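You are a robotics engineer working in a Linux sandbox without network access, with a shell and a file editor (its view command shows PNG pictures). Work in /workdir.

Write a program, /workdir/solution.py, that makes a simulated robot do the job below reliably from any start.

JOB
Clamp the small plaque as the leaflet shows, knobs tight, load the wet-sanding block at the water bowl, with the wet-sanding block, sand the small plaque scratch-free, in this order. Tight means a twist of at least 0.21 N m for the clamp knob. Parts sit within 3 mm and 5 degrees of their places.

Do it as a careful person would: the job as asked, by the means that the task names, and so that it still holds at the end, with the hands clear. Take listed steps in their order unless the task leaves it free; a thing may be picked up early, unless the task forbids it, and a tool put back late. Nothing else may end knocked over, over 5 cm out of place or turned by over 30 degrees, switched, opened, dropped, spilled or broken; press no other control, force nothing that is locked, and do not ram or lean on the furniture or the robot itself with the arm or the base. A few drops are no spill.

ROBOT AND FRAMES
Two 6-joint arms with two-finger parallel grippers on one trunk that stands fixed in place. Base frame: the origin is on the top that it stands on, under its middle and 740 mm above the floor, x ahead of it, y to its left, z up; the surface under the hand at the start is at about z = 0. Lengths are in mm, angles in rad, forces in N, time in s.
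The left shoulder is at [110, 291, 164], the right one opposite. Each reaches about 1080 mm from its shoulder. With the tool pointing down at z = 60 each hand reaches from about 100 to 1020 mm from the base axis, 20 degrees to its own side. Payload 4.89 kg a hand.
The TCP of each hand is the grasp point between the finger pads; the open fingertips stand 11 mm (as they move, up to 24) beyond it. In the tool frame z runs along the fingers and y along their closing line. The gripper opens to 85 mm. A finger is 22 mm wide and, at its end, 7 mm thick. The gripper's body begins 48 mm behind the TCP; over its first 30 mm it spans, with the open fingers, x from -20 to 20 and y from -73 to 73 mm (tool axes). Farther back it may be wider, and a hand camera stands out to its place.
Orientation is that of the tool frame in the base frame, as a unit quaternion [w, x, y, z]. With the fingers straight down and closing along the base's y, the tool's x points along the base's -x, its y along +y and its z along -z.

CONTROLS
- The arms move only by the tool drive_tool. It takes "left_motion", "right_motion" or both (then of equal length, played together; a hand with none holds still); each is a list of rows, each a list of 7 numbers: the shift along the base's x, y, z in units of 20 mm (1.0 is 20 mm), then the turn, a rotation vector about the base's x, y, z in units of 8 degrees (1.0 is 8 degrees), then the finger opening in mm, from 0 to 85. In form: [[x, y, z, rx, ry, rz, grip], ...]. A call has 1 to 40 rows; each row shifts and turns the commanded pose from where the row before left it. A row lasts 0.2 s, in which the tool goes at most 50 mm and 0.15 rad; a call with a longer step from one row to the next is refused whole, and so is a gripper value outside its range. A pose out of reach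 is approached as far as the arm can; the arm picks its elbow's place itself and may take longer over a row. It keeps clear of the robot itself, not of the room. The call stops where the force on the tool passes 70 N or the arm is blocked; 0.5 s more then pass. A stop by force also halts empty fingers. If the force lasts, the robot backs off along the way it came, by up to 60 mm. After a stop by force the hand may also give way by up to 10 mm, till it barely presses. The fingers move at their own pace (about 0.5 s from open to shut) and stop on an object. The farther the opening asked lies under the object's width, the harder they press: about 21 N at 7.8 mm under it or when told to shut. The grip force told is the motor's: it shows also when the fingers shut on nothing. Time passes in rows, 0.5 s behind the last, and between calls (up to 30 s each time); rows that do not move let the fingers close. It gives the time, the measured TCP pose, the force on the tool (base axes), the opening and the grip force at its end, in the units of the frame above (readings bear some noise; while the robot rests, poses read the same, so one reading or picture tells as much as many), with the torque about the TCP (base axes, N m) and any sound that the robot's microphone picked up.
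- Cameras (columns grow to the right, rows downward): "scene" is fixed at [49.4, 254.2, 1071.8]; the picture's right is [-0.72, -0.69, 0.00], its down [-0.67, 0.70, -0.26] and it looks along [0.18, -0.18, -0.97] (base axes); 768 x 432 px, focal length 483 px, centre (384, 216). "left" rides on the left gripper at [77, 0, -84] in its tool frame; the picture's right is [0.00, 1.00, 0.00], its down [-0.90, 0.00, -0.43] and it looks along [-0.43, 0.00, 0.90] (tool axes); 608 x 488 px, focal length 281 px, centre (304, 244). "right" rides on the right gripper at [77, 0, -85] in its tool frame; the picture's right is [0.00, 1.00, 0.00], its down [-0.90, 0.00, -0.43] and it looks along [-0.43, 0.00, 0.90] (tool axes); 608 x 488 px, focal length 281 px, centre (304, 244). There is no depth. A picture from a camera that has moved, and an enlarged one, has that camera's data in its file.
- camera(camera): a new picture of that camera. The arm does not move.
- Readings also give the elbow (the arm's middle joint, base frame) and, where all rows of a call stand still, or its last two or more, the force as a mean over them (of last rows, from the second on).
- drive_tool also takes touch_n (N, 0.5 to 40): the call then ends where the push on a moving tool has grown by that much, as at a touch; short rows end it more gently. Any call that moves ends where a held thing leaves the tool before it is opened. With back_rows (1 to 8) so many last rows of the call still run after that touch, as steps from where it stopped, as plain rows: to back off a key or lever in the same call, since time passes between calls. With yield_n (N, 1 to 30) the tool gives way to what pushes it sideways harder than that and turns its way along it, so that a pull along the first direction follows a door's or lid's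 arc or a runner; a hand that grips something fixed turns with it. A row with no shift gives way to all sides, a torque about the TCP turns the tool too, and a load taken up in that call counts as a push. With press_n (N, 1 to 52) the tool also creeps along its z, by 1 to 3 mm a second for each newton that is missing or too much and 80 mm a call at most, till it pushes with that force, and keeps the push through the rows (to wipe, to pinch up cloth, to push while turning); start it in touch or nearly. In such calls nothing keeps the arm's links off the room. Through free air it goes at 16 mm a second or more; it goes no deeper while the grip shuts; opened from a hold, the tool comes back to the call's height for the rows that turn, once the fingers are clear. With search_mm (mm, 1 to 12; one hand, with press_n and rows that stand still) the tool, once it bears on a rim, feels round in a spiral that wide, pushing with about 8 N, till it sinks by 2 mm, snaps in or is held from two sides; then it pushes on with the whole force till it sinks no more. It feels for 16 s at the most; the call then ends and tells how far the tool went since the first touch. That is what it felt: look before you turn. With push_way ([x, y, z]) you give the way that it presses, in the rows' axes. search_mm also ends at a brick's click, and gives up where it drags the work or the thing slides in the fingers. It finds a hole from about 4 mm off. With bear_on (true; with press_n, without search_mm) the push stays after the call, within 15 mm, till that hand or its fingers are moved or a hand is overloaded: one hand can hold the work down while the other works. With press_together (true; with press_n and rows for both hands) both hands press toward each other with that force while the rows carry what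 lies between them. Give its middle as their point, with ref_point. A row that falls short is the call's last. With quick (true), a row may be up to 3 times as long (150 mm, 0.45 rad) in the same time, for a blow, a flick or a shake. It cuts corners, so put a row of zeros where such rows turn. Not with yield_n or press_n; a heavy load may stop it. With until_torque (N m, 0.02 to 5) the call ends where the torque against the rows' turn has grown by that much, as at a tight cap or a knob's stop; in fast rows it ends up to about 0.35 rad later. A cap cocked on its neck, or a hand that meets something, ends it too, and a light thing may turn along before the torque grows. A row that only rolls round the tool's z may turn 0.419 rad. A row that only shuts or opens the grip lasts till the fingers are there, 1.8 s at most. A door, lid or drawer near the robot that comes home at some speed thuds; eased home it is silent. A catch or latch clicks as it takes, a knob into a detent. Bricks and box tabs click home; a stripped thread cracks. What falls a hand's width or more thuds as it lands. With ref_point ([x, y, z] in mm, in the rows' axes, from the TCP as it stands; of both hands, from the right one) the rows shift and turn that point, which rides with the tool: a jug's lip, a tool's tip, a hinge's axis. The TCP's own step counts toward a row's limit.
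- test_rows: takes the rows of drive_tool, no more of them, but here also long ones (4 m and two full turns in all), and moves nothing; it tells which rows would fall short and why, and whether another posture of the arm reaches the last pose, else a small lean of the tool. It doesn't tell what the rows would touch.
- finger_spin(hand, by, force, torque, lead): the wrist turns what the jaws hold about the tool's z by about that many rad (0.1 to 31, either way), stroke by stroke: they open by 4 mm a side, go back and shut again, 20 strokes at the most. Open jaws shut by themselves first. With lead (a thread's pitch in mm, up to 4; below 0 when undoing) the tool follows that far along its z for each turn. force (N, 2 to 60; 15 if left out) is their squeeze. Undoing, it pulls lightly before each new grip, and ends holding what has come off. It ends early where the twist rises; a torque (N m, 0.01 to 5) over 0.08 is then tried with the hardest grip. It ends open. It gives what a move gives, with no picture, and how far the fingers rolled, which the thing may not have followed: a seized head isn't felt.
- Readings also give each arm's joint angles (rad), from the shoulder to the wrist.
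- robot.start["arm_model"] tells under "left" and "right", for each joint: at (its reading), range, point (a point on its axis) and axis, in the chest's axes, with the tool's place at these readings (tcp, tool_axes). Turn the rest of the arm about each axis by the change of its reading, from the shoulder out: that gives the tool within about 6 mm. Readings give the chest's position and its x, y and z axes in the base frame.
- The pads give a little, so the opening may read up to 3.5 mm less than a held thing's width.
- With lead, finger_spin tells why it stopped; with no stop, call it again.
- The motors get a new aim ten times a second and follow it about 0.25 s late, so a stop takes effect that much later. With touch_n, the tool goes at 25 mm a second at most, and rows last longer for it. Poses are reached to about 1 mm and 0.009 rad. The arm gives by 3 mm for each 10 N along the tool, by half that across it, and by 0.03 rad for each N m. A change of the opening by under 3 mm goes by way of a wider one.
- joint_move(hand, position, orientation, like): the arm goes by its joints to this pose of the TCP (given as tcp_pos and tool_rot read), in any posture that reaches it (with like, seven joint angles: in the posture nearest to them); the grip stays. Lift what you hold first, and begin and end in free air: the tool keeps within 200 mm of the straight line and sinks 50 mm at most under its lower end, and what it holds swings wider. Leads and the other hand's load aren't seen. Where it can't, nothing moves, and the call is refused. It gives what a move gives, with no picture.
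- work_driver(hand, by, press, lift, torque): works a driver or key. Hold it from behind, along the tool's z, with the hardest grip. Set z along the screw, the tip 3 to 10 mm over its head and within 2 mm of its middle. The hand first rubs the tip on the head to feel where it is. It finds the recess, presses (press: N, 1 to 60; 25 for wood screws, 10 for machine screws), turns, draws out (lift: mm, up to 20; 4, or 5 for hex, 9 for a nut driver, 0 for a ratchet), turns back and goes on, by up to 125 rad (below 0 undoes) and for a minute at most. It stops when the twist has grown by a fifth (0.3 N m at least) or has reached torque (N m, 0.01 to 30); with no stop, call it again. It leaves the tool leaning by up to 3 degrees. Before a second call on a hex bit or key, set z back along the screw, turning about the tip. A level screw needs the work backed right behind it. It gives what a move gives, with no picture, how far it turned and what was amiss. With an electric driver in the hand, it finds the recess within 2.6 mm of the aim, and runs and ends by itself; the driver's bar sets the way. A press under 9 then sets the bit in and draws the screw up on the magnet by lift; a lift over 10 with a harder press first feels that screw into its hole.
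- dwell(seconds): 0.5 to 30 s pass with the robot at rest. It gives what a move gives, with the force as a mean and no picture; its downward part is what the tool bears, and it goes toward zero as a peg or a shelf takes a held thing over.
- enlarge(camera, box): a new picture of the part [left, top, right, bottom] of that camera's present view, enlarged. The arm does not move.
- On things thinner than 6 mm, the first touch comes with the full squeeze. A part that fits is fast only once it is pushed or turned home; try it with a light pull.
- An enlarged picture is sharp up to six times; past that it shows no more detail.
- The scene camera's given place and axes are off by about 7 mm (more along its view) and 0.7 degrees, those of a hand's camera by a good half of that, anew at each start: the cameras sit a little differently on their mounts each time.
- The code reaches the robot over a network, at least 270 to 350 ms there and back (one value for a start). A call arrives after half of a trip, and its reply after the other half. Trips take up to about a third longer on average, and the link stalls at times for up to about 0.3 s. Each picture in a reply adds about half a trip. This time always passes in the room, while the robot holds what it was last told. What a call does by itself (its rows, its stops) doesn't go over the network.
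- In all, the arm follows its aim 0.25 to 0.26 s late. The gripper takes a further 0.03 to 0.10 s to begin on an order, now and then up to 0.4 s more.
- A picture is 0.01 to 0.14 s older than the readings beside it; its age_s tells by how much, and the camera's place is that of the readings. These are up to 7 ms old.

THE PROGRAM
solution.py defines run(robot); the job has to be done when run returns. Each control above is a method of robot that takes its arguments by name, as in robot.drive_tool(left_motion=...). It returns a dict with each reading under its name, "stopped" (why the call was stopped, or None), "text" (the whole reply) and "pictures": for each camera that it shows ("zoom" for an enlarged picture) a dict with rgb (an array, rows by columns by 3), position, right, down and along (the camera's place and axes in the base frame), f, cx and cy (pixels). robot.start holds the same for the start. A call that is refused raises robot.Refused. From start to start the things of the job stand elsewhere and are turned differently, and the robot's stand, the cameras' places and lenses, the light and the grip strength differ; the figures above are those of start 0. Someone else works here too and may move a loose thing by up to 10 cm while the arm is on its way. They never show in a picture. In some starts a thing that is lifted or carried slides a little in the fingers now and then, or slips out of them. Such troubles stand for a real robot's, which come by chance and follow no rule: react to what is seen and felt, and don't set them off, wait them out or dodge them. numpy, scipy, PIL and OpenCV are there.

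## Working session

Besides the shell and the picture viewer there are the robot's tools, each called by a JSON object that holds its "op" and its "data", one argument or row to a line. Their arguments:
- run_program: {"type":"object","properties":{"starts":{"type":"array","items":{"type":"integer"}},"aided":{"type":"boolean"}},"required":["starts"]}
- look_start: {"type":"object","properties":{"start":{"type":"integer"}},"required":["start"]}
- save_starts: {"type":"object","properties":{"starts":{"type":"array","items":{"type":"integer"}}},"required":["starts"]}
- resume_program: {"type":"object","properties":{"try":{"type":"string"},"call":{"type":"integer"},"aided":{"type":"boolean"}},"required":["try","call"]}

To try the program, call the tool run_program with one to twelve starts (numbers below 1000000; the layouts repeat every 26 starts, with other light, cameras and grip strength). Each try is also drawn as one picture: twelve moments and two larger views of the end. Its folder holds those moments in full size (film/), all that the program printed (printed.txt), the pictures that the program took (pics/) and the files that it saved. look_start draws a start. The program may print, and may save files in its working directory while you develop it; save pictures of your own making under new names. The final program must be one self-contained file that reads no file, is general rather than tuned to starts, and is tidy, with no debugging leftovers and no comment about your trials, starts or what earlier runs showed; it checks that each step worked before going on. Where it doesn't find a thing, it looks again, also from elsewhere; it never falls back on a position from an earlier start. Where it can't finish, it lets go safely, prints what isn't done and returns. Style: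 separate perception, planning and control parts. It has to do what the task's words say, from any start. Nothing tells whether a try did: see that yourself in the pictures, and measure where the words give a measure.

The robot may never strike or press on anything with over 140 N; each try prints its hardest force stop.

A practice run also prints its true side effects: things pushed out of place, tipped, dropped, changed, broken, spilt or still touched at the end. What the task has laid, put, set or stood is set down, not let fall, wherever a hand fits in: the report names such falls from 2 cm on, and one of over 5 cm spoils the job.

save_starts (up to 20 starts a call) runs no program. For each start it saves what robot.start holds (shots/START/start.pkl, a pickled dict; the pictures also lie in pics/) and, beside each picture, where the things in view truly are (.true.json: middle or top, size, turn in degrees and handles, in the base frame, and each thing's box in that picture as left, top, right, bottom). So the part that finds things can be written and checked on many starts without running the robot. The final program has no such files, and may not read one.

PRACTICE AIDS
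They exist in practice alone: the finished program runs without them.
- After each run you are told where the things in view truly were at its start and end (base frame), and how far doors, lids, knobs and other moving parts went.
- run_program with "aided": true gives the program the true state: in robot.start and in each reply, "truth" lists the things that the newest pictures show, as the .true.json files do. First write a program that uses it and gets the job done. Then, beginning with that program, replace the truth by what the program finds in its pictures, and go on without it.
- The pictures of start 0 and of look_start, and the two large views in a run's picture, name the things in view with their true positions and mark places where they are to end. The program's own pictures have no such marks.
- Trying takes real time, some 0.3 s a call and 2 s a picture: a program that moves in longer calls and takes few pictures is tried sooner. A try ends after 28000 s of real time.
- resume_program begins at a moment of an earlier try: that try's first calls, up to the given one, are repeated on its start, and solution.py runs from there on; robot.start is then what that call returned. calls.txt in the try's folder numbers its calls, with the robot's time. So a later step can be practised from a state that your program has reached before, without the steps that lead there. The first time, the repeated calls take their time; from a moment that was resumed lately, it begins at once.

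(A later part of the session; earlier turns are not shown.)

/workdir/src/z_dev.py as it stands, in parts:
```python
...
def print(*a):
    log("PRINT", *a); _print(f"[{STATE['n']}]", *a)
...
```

{"op": "run_program", "data": {
  "starts": [102,103,104,105,106,107,108,109,110,111,301,327]
}}

```text
start 102: the program ran to its end; ended at 982 s after 344 calls; force stops 0; side effects: none; picture: runs/047_start102/film.png
truly, at the start (base frame, mm): small plaque middle [317.0, 605.0, 9.0], turned 167.0 degrees; jig jaw middle [125.0, 218.0, 6.0], turned -138.0 degrees; jig jaw middle [333.0, 142.0, 6.0], turned 6.0 degrees; clamp knob middle [383.0, 319.0, 10.0], turned 172.0 degrees; clamp knob middle [464.0, 357.0, 10.0], turned -64.0 degrees; wet-sanding block middle [473.0, 680.0, 21.0], turned -134.0 degrees; water bowl middle [86.0, 736.0, 22.0], turned 35.0 degrees; orange t-shirt middle [353.0, -17.0, 31.0]; sanding leaflet middle [622.0, 405.0, 133.0], turned -92.0 degrees
truly, at the end (base frame, mm): small plaque middle [296.0, 405.0, 25.0], turned 91.0 degrees; jig jaw middle [295.0, 308.0, 22.0], turned -90.0 degrees; jig jaw middle [294.0, 502.0, 22.0], turned 90.0 degrees; clamp knob middle [295.0, 281.0, 38.0], turned 164.0 degrees; clamp knob middle [295.0, 529.0, 38.0], turned -92.0 degrees; wet-sanding block middle [473.0, 679.0, 21.0], turned -135.0 degrees; water bowl middle [86.0, 736.0, 22.0], turned 35.0 degrees; sanding leaflet middle [622.0, 405.0, 133.0], turned -92.0 degrees
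Setback (tighten the first knob): the clamp knob is no longer where it was.

start 103: the program ran to its end; ended at 905 s after 311 calls; force stops 0; side effects: none; picture: runs/047_start103/film.png
truly, at the start (base frame, mm): small plaque middle [318.0, 568.0, 9.0], turned -175.0 degrees; jig jaw middle [132.0, 2.0, 6.0], turned 14.0 degrees; jig jaw middle [154.0, 267.0, 6.0], turned -68.0 degrees; clamp knob middle [437.0, 128.0, 10.0], turned -126.0 degrees; clamp knob middle [346.0, 76.0, 10.0], turned 50.0 degrees; wet-sanding block middle [393.0, 464.0, 21.0], turned -66.0 degrees; water bowl middle [128.0, 614.0, 22.0], turned 7.0 degrees; sanding leaflet middle [586.0, 274.0, 133.0], turned -91.0 degrees; orange t-shirt middle [353.0, -117.0, 31.0]
truly, at the end (base frame, mm): small plaque middle [295.0, 304.0, 25.0], turned 91.0 degrees; jig jaw middle [295.0, 208.0, 22.0], turned -90.0 degrees; jig jaw middle [296.0, 402.0, 22.0], turned 90.0 degrees; clamp knob middle [295.0, 429.0, 38.0], turned -151.0 degrees; clamp knob middle [295.0, 181.0, 38.0], turned 29.0 degrees; wet-sanding block middle [392.0, 464.0, 21.0], turned -66.0 degrees; water bowl middle [128.0, 614.0, 22.0], turned 7.0 degrees; sanding leaflet middle [586.0, 274.0, 133.0], turned -91.0 degrees; orange t-shirt middle [353.0, -117.0, 31.0]
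Setback (fit the first jaw): the jig jaw slipped out of the fingers.

start 104: the program ran to its end; ended at 895 s after 318 calls; force stops 0; side effects: none; picture: runs/047_start104/film.png
truly, at the start (base frame, mm): small plaque middle [282.0, 331.0, 9.0], turned 44.0 degrees; jig jaw middle [185.0, -153.0, 6.0], turned 68.0 degrees; jig jaw middle [120.0, 96.0, 6.0], turned 0.0 degrees; clamp knob middle [281.0, -119.0, 10.0], turned 140.0 degrees; clamp knob middle [378.0, -134.0, 10.0], turned 137.0 degrees; wet-sanding block middle [406.0, 215.0, 21.0], turned 159.0 degrees; water bowl middle [343.0, 492.0, 22.0], turned -76.0 degrees; sanding leaflet middle [564.0, 157.0, 133.0], turned -91.0 degrees
truly, at the end (base frame, mm): small plaque middle [295.0, 106.0, 25.0], turned 91.0 degrees; jig jaw middle [294.0, 8.0, 22.0], turned -91.0 degrees; jig jaw middle [295.0, 202.0, 22.0], turned 90.0 degrees; clamp knob middle [295.0, 229.0, 38.0], turned 128.0 degrees; clamp knob middle [295.0, -19.0, 38.0], turned 113.0 degrees; wet-sanding block middle [404.0, 215.0, 21.0], turned 159.0 degrees; water bowl middle [343.0, 492.0, 22.0], turned -76.0 degrees; sanding leaflet middle [564.0, 157.0, 133.0], turned -91.0 degrees; orange t-shirt middle [353.0, -317.0, 31.0]
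Setback (fit the second jaw): the jig jaw is no longer where it was.

start 105: the program ran to its end; ended at 781 s after 267 calls; force stops 0; side effects: none; picture: runs/047_start105/film.png
truly, at the start (base frame, mm): small plaque middle [282.0, 322.0, 9.0], turned 177.0 degrees; jig jaw middle [143.0, -35.0, 6.0], turned -47.0 degrees; jig jaw middle [245.0, -113.0, 6.0], turned -98.0 degrees; clamp knob middle [410.0, 110.0, 10.0], turned -168.0 degrees; clamp knob middle [310.0, -119.0, 10.0], turned 1.0 degrees; wet-sanding block middle [408.0, 307.0, 21.0], turned 93.0 degrees; water bowl middle [275.0, 489.0, 22.0], turned -150.0 degrees; sanding leaflet middle [567.0, 117.0, 133.0], turned -97.0 degrees; orange t-shirt middle [353.0, -317.0, 31.0]
truly, at the end (base frame, mm): small plaque middle [295.0, 106.0, 25.0], turned 90.0 degrees; jig jaw middle [294.0, 202.0, 22.0], turned 90.0 degrees; jig jaw middle [295.0, 8.0, 22.0], turned -90.0 degrees; clamp knob middle [295.0, 229.0, 38.0], turned 179.0 degrees; clamp knob middle [295.0, -19.0, 38.0], turned -9.0 degrees; wet-sanding block middle [409.0, 307.0, 21.0], turned 94.0 degrees; water bowl middle [275.0, 489.0, 22.0], turned -150.0 degrees; sanding leaflet middle [567.0, 117.0, 133.0], turned -97.0 degrees; orange t-shirt middle [353.0, -317.0, 31.0]

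start 106: the program ran to its end; ended at 806 s after 279 calls; force stops 0; side effects: none; picture: runs/047_start106/film.png
truly, at the start (base frame, mm): small plaque middle [105.0, 203.0, 9.0], turned 107.0 degrees; jig jaw middle [64.0, -122.0, 6.0], turned -179.0 degrees; jig jaw middle [256.0, -113.0, 6.0], turned -32.0 degrees; clamp knob middle [436.0, -57.0, 10.0], turned -107.0 degrees; clamp knob middle [358.0, -138.0, 10.0], turned -31.0 degrees; wet-sanding block middle [420.0, 206.0, 21.0], turned -175.0 degrees; water bowl middle [361.0, 399.0, 22.0], turned -77.0 degrees; sanding leaflet middle [576.0, 101.0, 133.0], turned -90.0 degrees; orange t-shirt middle [354.0, -317.0, 31.0]
truly, at the end (base frame, mm): small plaque middle [295.0, 105.0, 25.0], turned 90.0 degrees; jig jaw middle [295.0, 8.0, 22.0], turned -90.0 degrees; jig jaw middle [295.0, 201.0, 22.0], turned 90.0 degrees; clamp knob middle [295.0, -19.0, 38.0], turned -137.0 degrees; clamp knob middle [295.0, 229.0, 38.0], turned -53.0 degrees; wet-sanding block middle [419.0, 204.0, 21.0], turned -175.0 degrees; water bowl middle [361.0, 399.0, 22.0], turned -77.0 degrees; sanding leaflet middle [576.0, 101.0, 133.0], turned -90.0 degrees; orange t-shirt middle [354.0, -317.0, 31.0]

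start 107: the program ran to its end; ended at 859 s after 297 calls; force stops 0; side effects: none; picture: runs/047_start107/film.png
truly, at the start (base frame, mm): small plaque middle [370.0, 310.0, 9.0], turned 1.0 degrees; jig jaw middle [129.0, -10.0, 6.0], turned 173.0 degrees; jig jaw middle [214.0, -217.0, 6.0], turned 89.0 degrees; clamp knob middle [410.0, 22.0, 10.0], turned 139.0 degrees; clamp knob middle [416.0, -74.0, 10.0], turned -124.0 degrees; wet-sanding block middle [429.0, 133.0, 21.0], turned -161.0 degrees; water bowl middle [352.0, 446.0, 22.0], turned 80.0 degrees; sanding leaflet middle [598.0, 193.0, 133.0], turned -86.0 degrees; orange t-shirt middle [353.0, -317.0, 31.0]
truly, at the end (base frame, mm): small plaque middle [295.0, 105.0, 25.0], turned 90.0 degrees; jig jaw middle [295.0, 202.0, 22.0], turned 90.0 degrees; jig jaw middle [295.0, 8.0, 22.0], turned -90.0 degrees; clamp knob middle [295.0, 229.0, 38.0], turned 117.0 degrees; clamp knob middle [295.0, -19.0, 38.0], turned -139.0 degrees; wet-sanding block middle [429.0, 132.0, 21.0], turned -161.0 degrees; water bowl middle [352.0, 446.0, 22.0], turned 80.0 degrees; sanding leaflet middle [598.0, 193.0, 133.0], turned -86.0 degrees; orange t-shirt middle [353.0, -317.0, 31.0]
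Setback (fit the second jaw): the jig jaw slipped out of the fingers.

start 108: the program ran to its end; ended at 877 s after 300 calls; force stops 0; side effects: none; picture: runs/047_start108/film.png
truly, at the start (base frame, mm): small plaque middle [300.0, 300.0, 9.0], turned -15.0 degrees; jig jaw middle [436.0, 44.0, 6.0], turned 119.0 degrees; jig jaw middle [128.0, 61.0, 6.0], turned 31.0 degrees; clamp knob middle [321.0, -105.0, 10.0], turned 74.0 degrees; clamp knob middle [415.0, -165.0, 10.0], turned 163.0 degrees; wet-sanding block middle [450.0, 333.0, 21.0], turned -42.0 degrees; water bowl middle [290.0, 453.0, 22.0], turned 59.0 degrees; sanding leaflet middle [613.0, 118.0, 133.0], turned -89.0 degrees
truly, at the end (base frame, mm): small plaque middle [295.0, 104.0, 25.0], turned -90.0 degrees; jig jaw middle [294.0, 202.0, 22.0], turned 91.0 degrees; jig jaw middle [295.0, 8.0, 22.0], turned -90.0 degrees; clamp knob middle [295.0, 229.0, 38.0], turned 60.0 degrees; clamp knob middle [295.0, -19.0, 38.0], turned 153.0 degrees; wet-sanding block middle [450.0, 333.0, 21.0], turned -42.0 degrees; sanding leaflet middle [613.0, 118.0, 133.0], turned -89.0 degrees; orange t-shirt middle [353.0, -317.0, 31.0]

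start 109: the program ran to its end; ended at 831 s after 276 calls; force stops 0; side effects: none; picture: runs/047_start109/film.png
truly, at the start (base frame, mm): small plaque middle [244.0, 320.0, 9.0], turned -148.0 degrees; jig jaw middle [108.0, -68.0, 6.0], turned -177.0 degrees; jig jaw middle [426.0, 20.0, 6.0], turned 101.0 degrees; clamp knob middle [331.0, -96.0, 10.0], turned -3.0 degrees; clamp knob middle [358.0, -178.0, 10.0], turned 108.0 degrees; wet-sanding block middle [399.0, 340.0, 21.0], turned 76.0 degrees; water bowl middle [251.0, 467.0, 22.0], turned -85.0 degrees; sanding leaflet middle [603.0, 78.0, 133.0], turned -96.0 degrees; orange t-shirt middle [353.0, -317.0, 31.0]
truly, at the end (base frame, mm): small plaque middle [296.0, 105.0, 25.0], turned -90.0 degrees; jig jaw middle [294.0, 9.0, 22.0], turned -91.0 degrees; jig jaw middle [295.0, 202.0, 22.0], turned 90.0 degrees; clamp knob middle [295.0, 229.0, 38.0], turned -23.0 degrees; clamp knob middle [295.0, -19.0, 38.0], turned 87.0 degrees; wet-sanding block middle [398.0, 340.0, 21.0], turned 76.0 degrees; water bowl middle [251.0, 467.0, 22.0], turned -85.0 degrees; sanding leaflet middle [603.0, 78.0, 133.0], turned -96.0 degrees; orange t-shirt middle [353.0, -317.0, 31.0]

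start 110: the program ran to its end; ended at 876 s after 294 calls; force stops 0; side effects: none; picture: runs/047_start110/film.png
truly, at the start (base frame, mm): small plaque middle [102.0, 278.0, 9.0], turned -1.0 degrees; jig jaw middle [121.0, 62.0, 6.0], turned -165.0 degrees; jig jaw middle [278.0, -142.0, 6.0], turned -102.0 degrees; clamp knob middle [453.0, -4.0, 10.0], turned 129.0 degrees; clamp knob middle [444.0, -191.0, 10.0], turned -115.0 degrees; wet-sanding block middle [462.0, 265.0, 21.0], turned -52.0 degrees; water bowl middle [409.0, 433.0, 22.0], turned 61.0 degrees; sanding leaflet middle [609.0, -4.0, 133.0], turned -92.0 degrees
truly, at the end (base frame, mm): small plaque middle [295.0, 106.0, 25.0], turned 91.0 degrees; jig jaw middle [296.0, 202.0, 22.0], turned 90.0 degrees; jig jaw middle [294.0, 8.0, 22.0], turned -90.0 degrees; clamp knob middle [295.0, 229.0, 38.0], turned 106.0 degrees; clamp knob middle [295.0, -19.0, 38.0], turned -133.0 degrees; wet-sanding block middle [461.0, 265.0, 21.0], turned -51.0 degrees; water bowl middle [409.0, 433.0, 22.0], turned 61.0 degrees; sanding leaflet middle [609.0, -4.0, 133.0], turned -92.0 degrees; orange t-shirt middle [353.0, -317.0, 31.0]
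Setback (tighten the first knob): the clamp knob is no longer where it was.

start 111: the program ran to its end; ended at 815 s after 273 calls; force stops 0; side effects: none; picture: runs/047_start111/film.png
truly, at the start (base frame, mm): small plaque middle [322.0, 542.0, 9.0], turned 1.0 degrees; jig jaw middle [147.0, 82.0, 6.0], turned -43.0 degrees; jig jaw middle [161.0, 196.0, 6.0], turned 5.0 degrees; clamp knob middle [413.0, 286.0, 10.0], turned 67.0 degrees; clamp knob middle [317.0, 97.0, 10.0], turned -178.0 degrees; wet-sanding block middle [295.0, 650.0, 21.0], turned 93.0 degrees; water bowl middle [142.0, 655.0, 22.0], turned -169.0 degrees; orange t-shirt middle [353.0, -117.0, 31.0]; sanding leaflet middle [601.0, 333.0, 133.0], turned -82.0 degrees
truly, at the end (base frame, mm): small plaque middle [296.0, 305.0, 25.0], turned -90.0 degrees; jig jaw middle [295.0, 208.0, 22.0], turned -90.0 degrees; jig jaw middle [295.0, 402.0, 22.0], turned 90.0 degrees; clamp knob middle [295.0, 429.0, 38.0], turned 26.0 degrees; clamp knob middle [295.0, 181.0, 38.0], turned 158.0 degrees; wet-sanding block middle [295.0, 648.0, 21.0], turned 93.0 degrees; water bowl middle [142.0, 655.0, 22.0], turned -169.0 degrees; sanding leaflet middle [601.0, 333.0, 133.0], turned -82.0 degrees; orange t-shirt middle [353.0, -117.0, 31.0]

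start 301: the program ran to its end; ended at 928 s after 314 calls; force stops 0; side effects: none; picture: runs/047_start301/film.png
truly, at the start (base frame, mm): jig jaw middle [71.0, -121.0, 6.0], turned -152.0 degrees; jig jaw middle [60.0, 116.0, 6.0], turned -150.0 degrees; clamp knob middle [340.0, -111.0, 10.0], turned 65.0 degrees; clamp knob middle [289.0, -173.0, 10.0], turned -41.0 degrees; wet-sanding block middle [302.0, 199.0, 21.0], turned 20.0 degrees; water bowl middle [312.0, 461.0, 22.0], turned 54.0 degrees; sanding leaflet middle [507.0, 33.0, 133.0], turned -89.0 degrees
truly, at the end (base frame, mm): small plaque middle [194.0, 104.0, 25.0], turned 90.0 degrees; jig jaw middle [195.0, 202.0, 22.0], turned 90.0 degrees; jig jaw middle [195.0, 8.0, 22.0], turned -90.0 degrees; clamp knob middle [195.0, 229.0, 38.0], turned 59.0 degrees; clamp knob middle [195.0, -19.0, 38.0], turned -63.0 degrees; wet-sanding block middle [301.0, 198.0, 21.0], turned 20.0 degrees; water bowl middle [312.0, 461.0, 22.0], turned 54.0 degrees; sanding leaflet middle [507.0, 33.0, 133.0], turned -89.0 degrees; orange t-shirt middle [253.0, -317.0, 31.0]
Setback (lay the plaque between the jaws): the left arm cannot make way.

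start 327: the program ran to its end; ended at 908 s after 314 calls; force stops 0; side effects: none; picture: runs/047_start327/film.png
truly, at the start (base frame, mm): small plaque middle [36.0, 285.0, 9.0], turned -178.0 degrees; jig jaw middle [71.0, -121.0, 6.0], turned -152.0 degrees; jig jaw middle [60.0, 116.0, 6.0], turned -150.0 degrees; clamp knob middle [340.0, -111.0, 10.0], turned 65.0 degrees; clamp knob middle [289.0, -173.0, 10.0], turned -41.0 degrees; wet-sanding block middle [302.0, 199.0, 21.0], turned 20.0 degrees; water bowl middle [312.0, 461.0, 22.0], turned 54.0 degrees; sanding leaflet middle [507.0, 33.0, 133.0], turned -89.0 degrees
truly, at the end (base frame, mm): small plaque middle [194.0, 104.0, 25.0], turned 90.0 degrees; jig jaw middle [195.0, 8.0, 22.0], turned -90.0 degrees; jig jaw middle [195.0, 202.0, 22.0], turned 90.0 degrees; clamp knob middle [195.0, 229.0, 38.0], turned 30.0 degrees; clamp knob middle [195.0, -19.0, 38.0], turned -54.0 degrees; wet-sanding block middle [302.0, 199.0, 21.0], turned 19.0 degrees; water bowl middle [312.0, 461.0, 22.0], turned 54.0 degrees; sanding leaflet middle [507.0, 33.0, 133.0], turned -89.0 degrees; orange t-shirt middle [253.0, -317.0, 31.0]
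```

```bash
cd /workdir && cmp solution.py final_047.py && cat fin.py && python fin.py 047; ls runs/047_start102; grep -i -E "finger_spin" runs/047_start102/calls.txt | cut -c1-260
```

```text
import sys,glob,cv2,numpy as np
from util import pic,proj,mont
ims=[]
for run in sorted(glob.glob(f'runs/{sys.argv[1]}_*')):
    p=pic(sorted(glob.glob(run+'/pics/*.png'),key=lambda f:int(f.split('/')[-1].split('_')[0]))[-1])
    # the last view is taken with the tool down over the jig's middle
    a,d=p['along'],p['down']; z=0.90*a-0.43*d; x=-0.43*a-0.90*d
    tcp=p['position']-77*x+84.5*z
    u,v=np.meshgrid(np.arange(-150,150,0.5),np.arange(-45,45,0.5))
    px=proj(p,np.stack([tcp[0]+v,tcp[1]+u,np.full_like(u,34.4)],-1)).astype(np.float32)
    im=cv2.remap(p['rgb'][...,::-1].copy(),px[...,0],px[...,1],cv2.INTER_CUBIC)
    cv2.putText(im,run.split('start')[-1],(5,18),0,.6,(0,0,255),2); ims.append(im)
mont(ims,2,'v/s.png')
calls.txt
film
film.png
pics
printed.txt
solution.py
183 410.1 s finger_spin
184 469.4 s finger_spin
185 504.9 s finger_spin
214 611.2 s finger_spin
215 672.7 s finger_spin
216 708.1 s finger_spin
```

View /workdir/v/s.png

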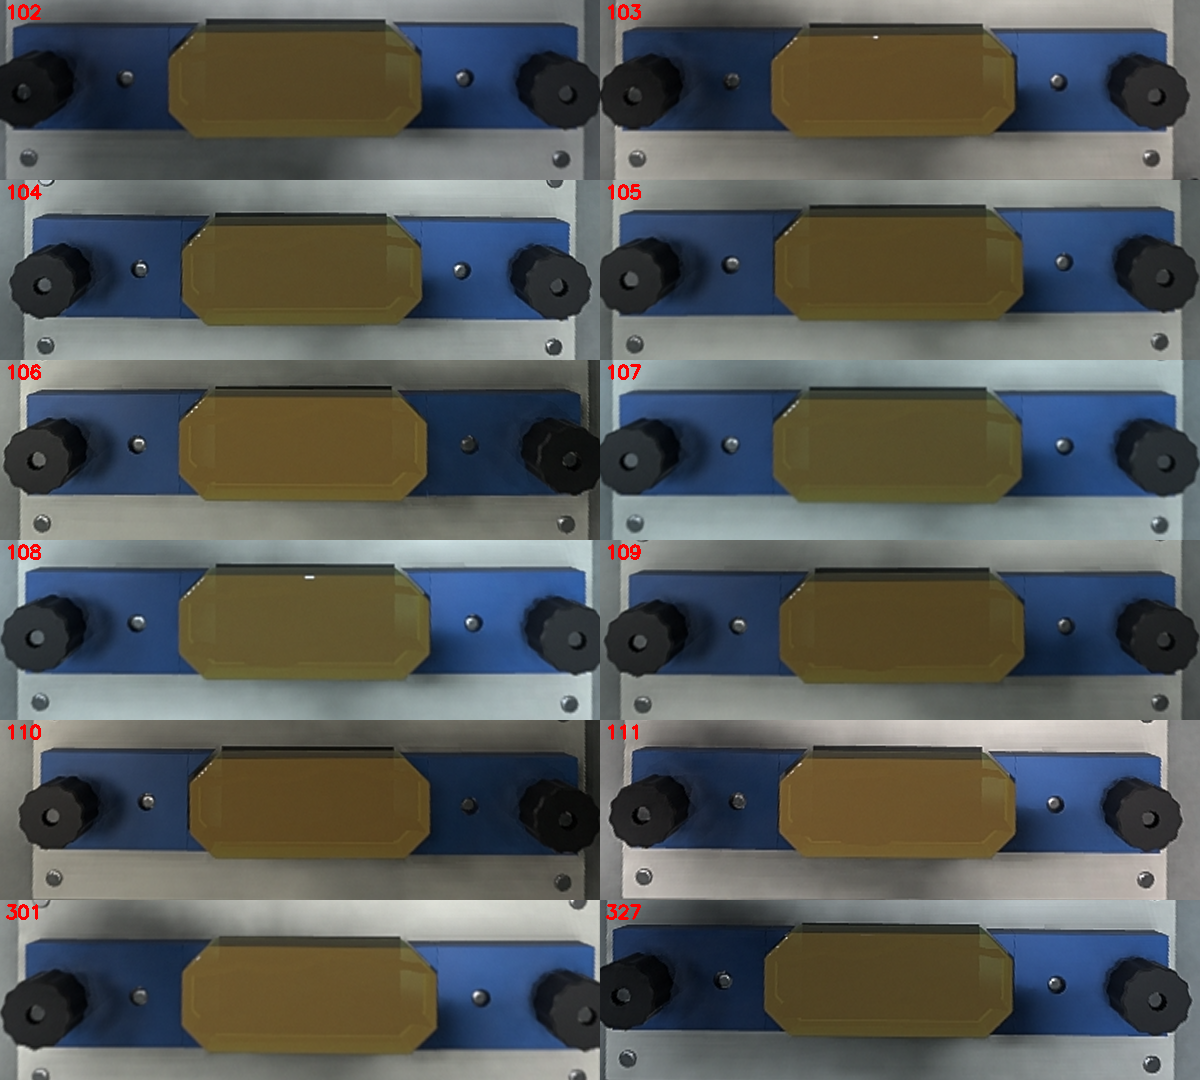

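{"op": "run_program", "data": {
  "starts": [112,113,114,115,116,117,118,120,121,122,123,124]
}}

```text
start 112: the program ran to its end; ended at 779 s after 262 calls; force stops 0; side effects: none; picture: runs/048_start112/film.png
truly, at the start (base frame, mm): small plaque middle [212.0, 335.0, 9.0], turned 33.0 degrees; jig jaw middle [443.0, 191.0, 6.0], turned -166.0 degrees; jig jaw middle [383.0, -49.0, 6.0], turned 0.0 degrees; clamp knob middle [417.0, 24.0, 10.0], turned -124.0 degrees; clamp knob middle [439.0, -143.0, 10.0], turned 150.0 degrees; wet-sanding block middle [446.0, 318.0, 21.0], turned -75.0 degrees; water bowl middle [240.0, 491.0, 22.0], turned -168.0 degrees; sanding leaflet middle [622.0, 144.0, 133.0], turned -88.0 degrees; orange t-shirt middle [354.0, -267.0, 31.0]
truly, at the end (base frame, mm): small plaque middle [295.0, 155.0, 25.0], turned 91.0 degrees; jig jaw middle [294.0, 252.0, 22.0], turned 91.0 degrees; jig jaw middle [294.0, 59.0, 22.0], turned -91.0 degrees; clamp knob middle [295.0, 279.0, 38.0], turned -151.0 degrees; clamp knob middle [295.0, 31.0, 38.0], turned 130.0 degrees; wet-sanding block middle [446.0, 318.0, 21.0], turned -74.0 degrees; water bowl middle [240.0, 491.0, 22.0], turned -168.0 degrees; sanding leaflet middle [622.0, 144.0, 133.0], turned -88.0 degrees; orange t-shirt middle [354.0, -267.0, 31.0]

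start 113: the program ran to its end; ended at 788 s after 258 calls; force stops 0; side effects: none; picture: runs/048_start113/film.png
truly, at the start (base frame, mm): small plaque middle [316.0, 320.0, 9.0], turned -177.0 degrees; jig jaw middle [138.0, -68.0, 6.0], turned 113.0 degrees; jig jaw middle [303.0, -128.0, 6.0], turned -105.0 degrees; clamp knob middle [425.0, -47.0, 10.0], turned 169.0 degrees; clamp knob middle [378.0, -171.0, 10.0], turned -111.0 degrees; wet-sanding block middle [434.0, 191.0, 21.0], turned 104.0 degrees; water bowl middle [311.0, 459.0, 22.0], turned 13.0 degrees; sanding leaflet middle [602.0, 201.0, 133.0], turned -94.0 degrees; orange t-shirt middle [353.0, -317.0, 31.0]
truly, at the end (base frame, mm): small plaque middle [295.0, 105.0, 25.0], turned -90.0 degrees; jig jaw middle [296.0, 202.0, 22.0], turned 90.0 degrees; jig jaw middle [294.0, 8.0, 22.0], turned -90.0 degrees; clamp knob middle [295.0, 229.0, 38.0], turned 145.0 degrees; clamp knob middle [295.0, -19.0, 38.0], turned -128.0 degrees; wet-sanding block middle [433.0, 190.0, 21.0], turned 104.0 degrees; water bowl middle [311.0, 459.0, 22.0], turned 13.0 degrees; sanding leaflet middle [602.0, 201.0, 133.0], turned -94.0 degrees; orange t-shirt middle [353.0, -317.0, 31.0]

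start 114: the program ran to its end; ended at 898 s after 310 calls; force stops 0; side effects: none; picture: runs/048_start114/film.png
truly, at the start (base frame, mm): small plaque middle [355.0, 409.0, 9.0], turned -2.0 degrees; jig jaw middle [164.0, 208.0, 6.0], turned 86.0 degrees; jig jaw middle [69.0, 123.0, 6.0], turned 120.0 degrees; clamp knob middle [434.0, 148.0, 10.0], turned 19.0 degrees; clamp knob middle [359.0, -34.0, 10.0], turned 98.0 degrees; wet-sanding block middle [418.0, 284.0, 21.0], turned -156.0 degrees; water bowl middle [253.0, 550.0, 22.0], turned 88.0 degrees; sanding leaflet middle [606.0, 175.0, 133.0], turned -92.0 degrees; orange t-shirt middle [353.0, -217.0, 31.0]
truly, at the end (base frame, mm): small plaque middle [296.0, 206.0, 25.0], turned -90.0 degrees; jig jaw middle [295.0, 302.0, 22.0], turned 90.0 degrees; jig jaw middle [294.0, 108.0, 22.0], turned -90.0 degrees; clamp knob middle [295.0, 329.0, 38.0], turned -4.0 degrees; clamp knob middle [295.0, 81.0, 38.0], turned 69.0 degrees; wet-sanding block middle [418.0, 283.0, 21.0], turned -156.0 degrees; water bowl middle [253.0, 550.0, 22.0], turned 88.0 degrees; sanding leaflet middle [606.0, 175.0, 133.0], turned -92.0 degrees; orange t-shirt middle [353.0, -217.0, 31.0]
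Setback (lay the plaque between the jaws): the plaque is no longer where it was.

start 115: the program ran to its end; ended at 952 s after 370 calls; force stops 0; side effects: none; picture: runs/048_start115/film.png
truly, at the start (base frame, mm): small plaque middle [280.0, 655.0, 9.0], turned -20.0 degrees; jig jaw middle [289.0, 148.0, 6.0], turned -13.0 degrees; jig jaw middle [150.0, 299.0, 6.0], turned -21.0 degrees; clamp knob middle [439.0, 207.0, 10.0], turned 121.0 degrees; clamp knob middle [524.0, 194.0, 10.0], turned 148.0 degrees; wet-sanding block middle [396.0, 652.0, 21.0], turned 65.0 degrees; water bowl middle [102.0, 666.0, 22.0], turned 170.0 degrees; orange t-shirt middle [353.0, -17.0, 31.0]
truly, at the end (base frame, mm): small plaque middle [295.0, 406.0, 25.0], turned 90.0 degrees; jig jaw middle [295.0, 502.0, 22.0], turned 90.0 degrees; jig jaw middle [295.0, 308.0, 22.0], turned -90.0 degrees; clamp knob middle [295.0, 529.0, 38.0], turned 105.0 degrees; clamp knob middle [295.0, 281.0, 38.0], turned 121.0 degrees; wet-sanding block middle [395.0, 653.0, 21.0], turned 66.0 degrees; water bowl middle [102.0, 666.0, 22.0], turned 170.0 degrees; sanding leaflet middle [579.0, 472.0, 133.0], turned -99.0 degrees; orange t-shirt middle [353.0, -17.0, 31.0]
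Setback (tighten the second knob): the clamp knob is no longer where it was.

start 116: the program ran to its end; ended at 945 s after 341 calls; force stops 0; side effects: none; picture: runs/048_start116/film.png
truly, at the start (base frame, mm): small plaque middle [202.0, 337.0, 9.0], turned -179.0 degrees; jig jaw middle [121.0, -146.0, 6.0], turned -57.0 degrees; jig jaw middle [322.0, -160.0, 6.0], turned 60.0 degrees; clamp knob middle [376.0, 126.0, 10.0], turned -76.0 degrees; clamp knob middle [385.0, -1.0, 10.0], turned 37.0 degrees; wet-sanding block middle [328.0, 321.0, 21.0], turned 114.0 degrees; water bowl middle [236.0, 479.0, 22.0], turned -132.0 degrees; sanding leaflet middle [537.0, 67.0, 133.0], turned -90.0 degrees
truly, at the end (base frame, mm): small plaque middle [244.0, 105.0, 25.0], turned -90.0 degrees; jig jaw middle [244.0, 8.0, 22.0], turned -90.0 degrees; jig jaw middle [246.0, 202.0, 22.0], turned 90.0 degrees; clamp knob middle [245.0, 229.0, 38.0], turned -107.0 degrees; clamp knob middle [245.0, -19.0, 38.0], turned 14.0 degrees; wet-sanding block middle [326.0, 320.0, 21.0], turned 114.0 degrees; water bowl middle [236.0, 479.0, 22.0], turned -132.0 degrees; sanding leaflet middle [537.0, 67.0, 133.0], turned -90.0 degrees; orange t-shirt middle [303.0, -317.0, 31.0]
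Setback (tighten the second knob): the clamp knob is no longer where it was.
Setback (lay the plaque between the jaws): the plaque slipped out of the fingers.

start 117: the program ran to its end; ended at 825 s after 268 calls; force stops 0; side effects: none; picture: runs/048_start117/film.png
truly, at the start (base frame, mm): small plaque middle [311.0, 537.0, 9.0], turned -32.0 degrees; jig jaw middle [145.0, 88.0, 6.0], turned -8.0 degrees; jig jaw middle [421.0, 240.0, 6.0], turned 103.0 degrees; clamp knob middle [393.0, 121.0, 10.0], turned 146.0 degrees; clamp knob middle [507.0, 126.0, 10.0], turned 17.0 degrees; wet-sanding block middle [415.0, 407.0, 21.0], turned 163.0 degrees; water bowl middle [111.0, 667.0, 22.0], turned 121.0 degrees; orange t-shirt middle [353.0, -117.0, 31.0]
truly, at the end (base frame, mm): small plaque middle [295.0, 304.0, 25.0], turned -89.0 degrees; jig jaw middle [294.0, 208.0, 22.0], turned -90.0 degrees; jig jaw middle [294.0, 402.0, 22.0], turned 91.0 degrees; clamp knob middle [295.0, 429.0, 38.0], turned 106.0 degrees; clamp knob middle [295.0, 181.0, 38.0], turned -8.0 degrees; wet-sanding block middle [415.0, 408.0, 21.0], turned 164.0 degrees; water bowl middle [111.0, 667.0, 22.0], turned 121.0 degrees; sanding leaflet middle [611.0, 411.0, 133.0], turned -87.0 degrees; orange t-shirt middle [353.0, -117.0, 31.0]

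start 118: the program ran to its end; ended at 842 s after 300 calls; force stops 0; side effects: none; picture: runs/048_start118/film.png
truly, at the start (base frame, mm): small plaque middle [185.0, 272.0, 9.0], turned 29.0 degrees; jig jaw middle [126.0, -43.0, 6.0], turned -43.0 degrees; jig jaw middle [167.0, 80.0, 6.0], turned 76.0 degrees; clamp knob middle [419.0, 21.0, 10.0], turned -6.0 degrees; clamp knob middle [470.0, -74.0, 10.0], turned -1.0 degrees; wet-sanding block middle [426.0, 123.0, 21.0], turned 69.0 degrees; water bowl middle [350.0, 459.0, 22.0], turned -147.0 degrees; sanding leaflet middle [596.0, 181.0, 133.0], turned -83.0 degrees
truly, at the end (base frame, mm): small plaque middle [295.0, 106.0, 25.0], turned 90.0 degrees; jig jaw middle [294.0, 8.0, 22.0], turned -90.0 degrees; jig jaw middle [295.0, 202.0, 22.0], turned 90.0 degrees; clamp knob middle [295.0, 229.0, 38.0], turned -27.0 degrees; clamp knob middle [295.0, -19.0, 38.0], turned -21.0 degrees; wet-sanding block middle [439.0, 217.0, 21.0], turned 71.0 degrees; water bowl middle [350.0, 459.0, 22.0], turned -147.0 degrees; sanding leaflet middle [596.0, 181.0, 133.0], turned -83.0 degrees; orange t-shirt middle [353.0, -317.0, 31.0]
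Setback (wet the block and sand the plaque): the sanding block is no longer where it was.

start 120: the program ran to its end; ended at 962 s after 361 calls; force stops 0; side effects: none; picture: runs/048_start120/film.png
truly, at the start (base frame, mm): small plaque middle [235.0, 358.0, 9.0], turned -173.0 degrees; jig jaw middle [208.0, -134.0, 6.0], turned -121.0 degrees; jig jaw middle [123.0, 64.0, 6.0], turned -30.0 degrees; clamp knob middle [425.0, -26.0, 10.0], turned -23.0 degrees; clamp knob middle [418.0, -139.0, 10.0], turned 107.0 degrees; wet-sanding block middle [433.0, 100.0, 21.0], turned -61.0 degrees; water bowl middle [333.0, 495.0, 22.0], turned -85.0 degrees; sanding leaflet middle [610.0, 215.0, 133.0], turned -85.0 degrees; orange t-shirt middle [353.0, -317.0, 31.0]
truly, at the end (base frame, mm): small plaque middle [295.0, 105.0, 25.0], turned -90.0 degrees; jig jaw middle [295.0, 8.0, 22.0], turned -90.0 degrees; jig jaw middle [295.0, 202.0, 22.0], turned 90.0 degrees; clamp knob middle [295.0, 229.0, 38.0], turned -54.0 degrees; clamp knob middle [295.0, -19.0, 38.0], turned 78.0 degrees; wet-sanding block middle [434.0, 98.0, 21.0], turned -62.0 degrees; water bowl middle [333.0, 495.0, 22.0], turned -85.0 degrees; sanding leaflet middle [610.0, 215.0, 133.0], turned -85.0 degrees; orange t-shirt middle [353.0, -317.0, 31.0]
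Setback (fit the first jaw): the jig jaw slipped out of the fingers.
Setback (fit the second jaw): the jig jaw slipped out of the fingers.
Setback (lay the plaque between the jaws): the plaque slipped out of the fingers.

start 121: the program ran to its end; ended at 786 s after 271 calls; force stops 0; side effects: none; picture: runs/048_start121/film.png
truly, at the start (base frame, mm): small plaque middle [256.0, 437.0, 9.0], turned 104.0 degrees; jig jaw middle [135.0, 124.0, 6.0], turned 139.0 degrees; jig jaw middle [121.0, -135.0, 6.0], turned -29.0 degrees; clamp knob middle [412.0, 9.0, 10.0], turned -131.0 degrees; clamp knob middle [446.0, -73.0, 10.0], turned -110.0 degrees; wet-sanding block middle [361.0, 319.0, 21.0], turned -174.0 degrees; water bowl middle [433.0, 473.0, 22.0], turned 179.0 degrees; sanding leaflet middle [595.0, 103.0, 133.0], turned -87.0 degrees
truly, at the end (base frame, mm): small plaque middle [295.0, 105.0, 25.0], turned 90.0 degrees; jig jaw middle [295.0, 202.0, 22.0], turned 90.0 degrees; jig jaw middle [294.0, 8.0, 22.0], turned -90.0 degrees; clamp knob middle [295.0, 229.0, 38.0], turned -150.0 degrees; clamp knob middle [295.0, -19.0, 38.0], turned -134.0 degrees; wet-sanding block middle [361.0, 319.0, 21.0], turned -174.0 degrees; water bowl middle [433.0, 473.0, 22.0], turned 179.0 degrees; sanding leaflet middle [595.0, 103.0, 133.0], turned -87.0 degrees; orange t-shirt middle [353.0, -317.0, 31.0]

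start 122: the program ran to its end; ended at 767 s after 258 calls; force stops 0; side effects: none; picture: runs/048_start122/film.png
truly, at the start (base frame, mm): small plaque middle [110.0, 234.0, 9.0], turned 58.0 degrees; jig jaw middle [135.0, 53.0, 6.0], turned 136.0 degrees; jig jaw middle [119.0, -69.0, 6.0], turned -38.0 degrees; clamp knob middle [256.0, -86.0, 10.0], turned 14.0 degrees; clamp knob middle [386.0, -133.0, 10.0], turned -38.0 degrees; wet-sanding block middle [384.0, 292.0, 21.0], turned -8.0 degrees; water bowl middle [359.0, 430.0, 22.0], turned -142.0 degrees; sanding leaflet middle [594.0, 83.0, 133.0], turned -93.0 degrees
truly, at the end (base frame, mm): small plaque middle [295.0, 105.0, 25.0], turned 90.0 degrees; jig jaw middle [295.0, 202.0, 22.0], turned 91.0 degrees; jig jaw middle [295.0, 8.0, 22.0], turned -90.0 degrees; clamp knob middle [295.0, 229.0, 38.0], turned -10.0 degrees; clamp knob middle [295.0, -19.0, 38.0], turned -66.0 degrees; wet-sanding block middle [384.0, 293.0, 21.0], turned -9.0 degrees; water bowl middle [359.0, 430.0, 22.0], turned -142.0 degrees; sanding leaflet middle [594.0, 83.0, 133.0], turned -93.0 degrees; orange t-shirt middle [353.0, -317.0, 31.0]

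start 123: the program ran to its end; ended at 1050 s after 413 calls; force stops 0; side effects: none; picture: runs/048_start123/film.png
truly, at the start (base frame, mm): small plaque middle [127.0, 230.0, 9.0], turned 13.0 degrees; jig jaw middle [178.0, -68.0, 6.0], turned -110.0 degrees; jig jaw middle [141.0, 51.0, 6.0], turned -61.0 degrees; clamp knob middle [420.0, 3.0, 10.0], turned 13.0 degrees; clamp knob middle [348.0, -129.0, 10.0], turned 86.0 degrees; wet-sanding block middle [417.0, 118.0, 21.0], turned 25.0 degrees; water bowl middle [365.0, 445.0, 22.0], turned -107.0 degrees; sanding leaflet middle [599.0, 163.0, 133.0], turned -84.0 degrees; orange t-shirt middle [353.0, -317.0, 31.0]
truly, at the end (base frame, mm): small plaque middle [295.0, 105.0, 25.0], turned 90.0 degrees; jig jaw middle [294.0, 202.0, 22.0], turned 91.0 degrees; jig jaw middle [296.0, 9.0, 22.0], turned -90.0 degrees; clamp knob middle [295.0, 229.0, 38.0], turned -14.0 degrees; clamp knob middle [295.0, -19.0, 38.0], turned 72.0 degrees; wet-sanding block middle [416.0, 118.0, 21.0], turned 25.0 degrees; water bowl middle [365.0, 445.0, 22.0], turned -107.0 degrees; sanding leaflet middle [599.0, 163.0, 133.0], turned -84.0 degrees; orange t-shirt middle [353.0, -317.0, 31.0]
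Setback (fit the first jaw): the jig jaw is no longer where it was.
Setback (fit the first jaw): the jig jaw slipped out of the fingers.
Setback (fit the second jaw): the right hand does not get to its place.
Setback (fit the second jaw): the jig jaw slipped out of the fingers.

start 124: the program ran to its end; ended at 964 s after 333 calls; force stops 0; side effects: none; picture: runs/048_start124/film.png
truly, at the start (base frame, mm): small plaque middle [250.0, 414.0, 9.0], turned 3.0 degrees; jig jaw middle [107.0, 132.0, 6.0], turned -45.0 degrees; jig jaw middle [121.0, 7.0, 6.0], turned 104.0 degrees; clamp knob middle [421.0, 148.0, 10.0], turned 168.0 degrees; clamp knob middle [401.0, 9.0, 10.0], turned 1.0 degrees; wet-sanding block middle [407.0, 222.0, 21.0], turned 91.0 degrees; water bowl middle [456.0, 537.0, 22.0], turned -109.0 degrees; sanding leaflet middle [584.0, 205.0, 133.0], turned -90.0 degrees; orange t-shirt middle [353.0, -217.0, 31.0]
truly, at the end (base frame, mm): small plaque middle [295.0, 204.0, 25.0], turned 90.0 degrees; jig jaw middle [295.0, 302.0, 22.0], turned 90.0 degrees; jig jaw middle [295.0, 108.0, 22.0], turned -90.0 degrees; clamp knob middle [295.0, 329.0, 38.0], turned 130.0 degrees; clamp knob middle [295.0, 81.0, 38.0], turned -12.0 degrees; wet-sanding block middle [406.0, 223.0, 21.0], turned 91.0 degrees; water bowl middle [456.0, 537.0, 22.0], turned -109.0 degrees; sanding leaflet middle [584.0, 205.0, 133.0], turned -90.0 degrees; orange t-shirt middle [353.0, -217.0, 31.0]
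Setback (wet the block and sand the plaque): the water bowl is no longer where it was.
```

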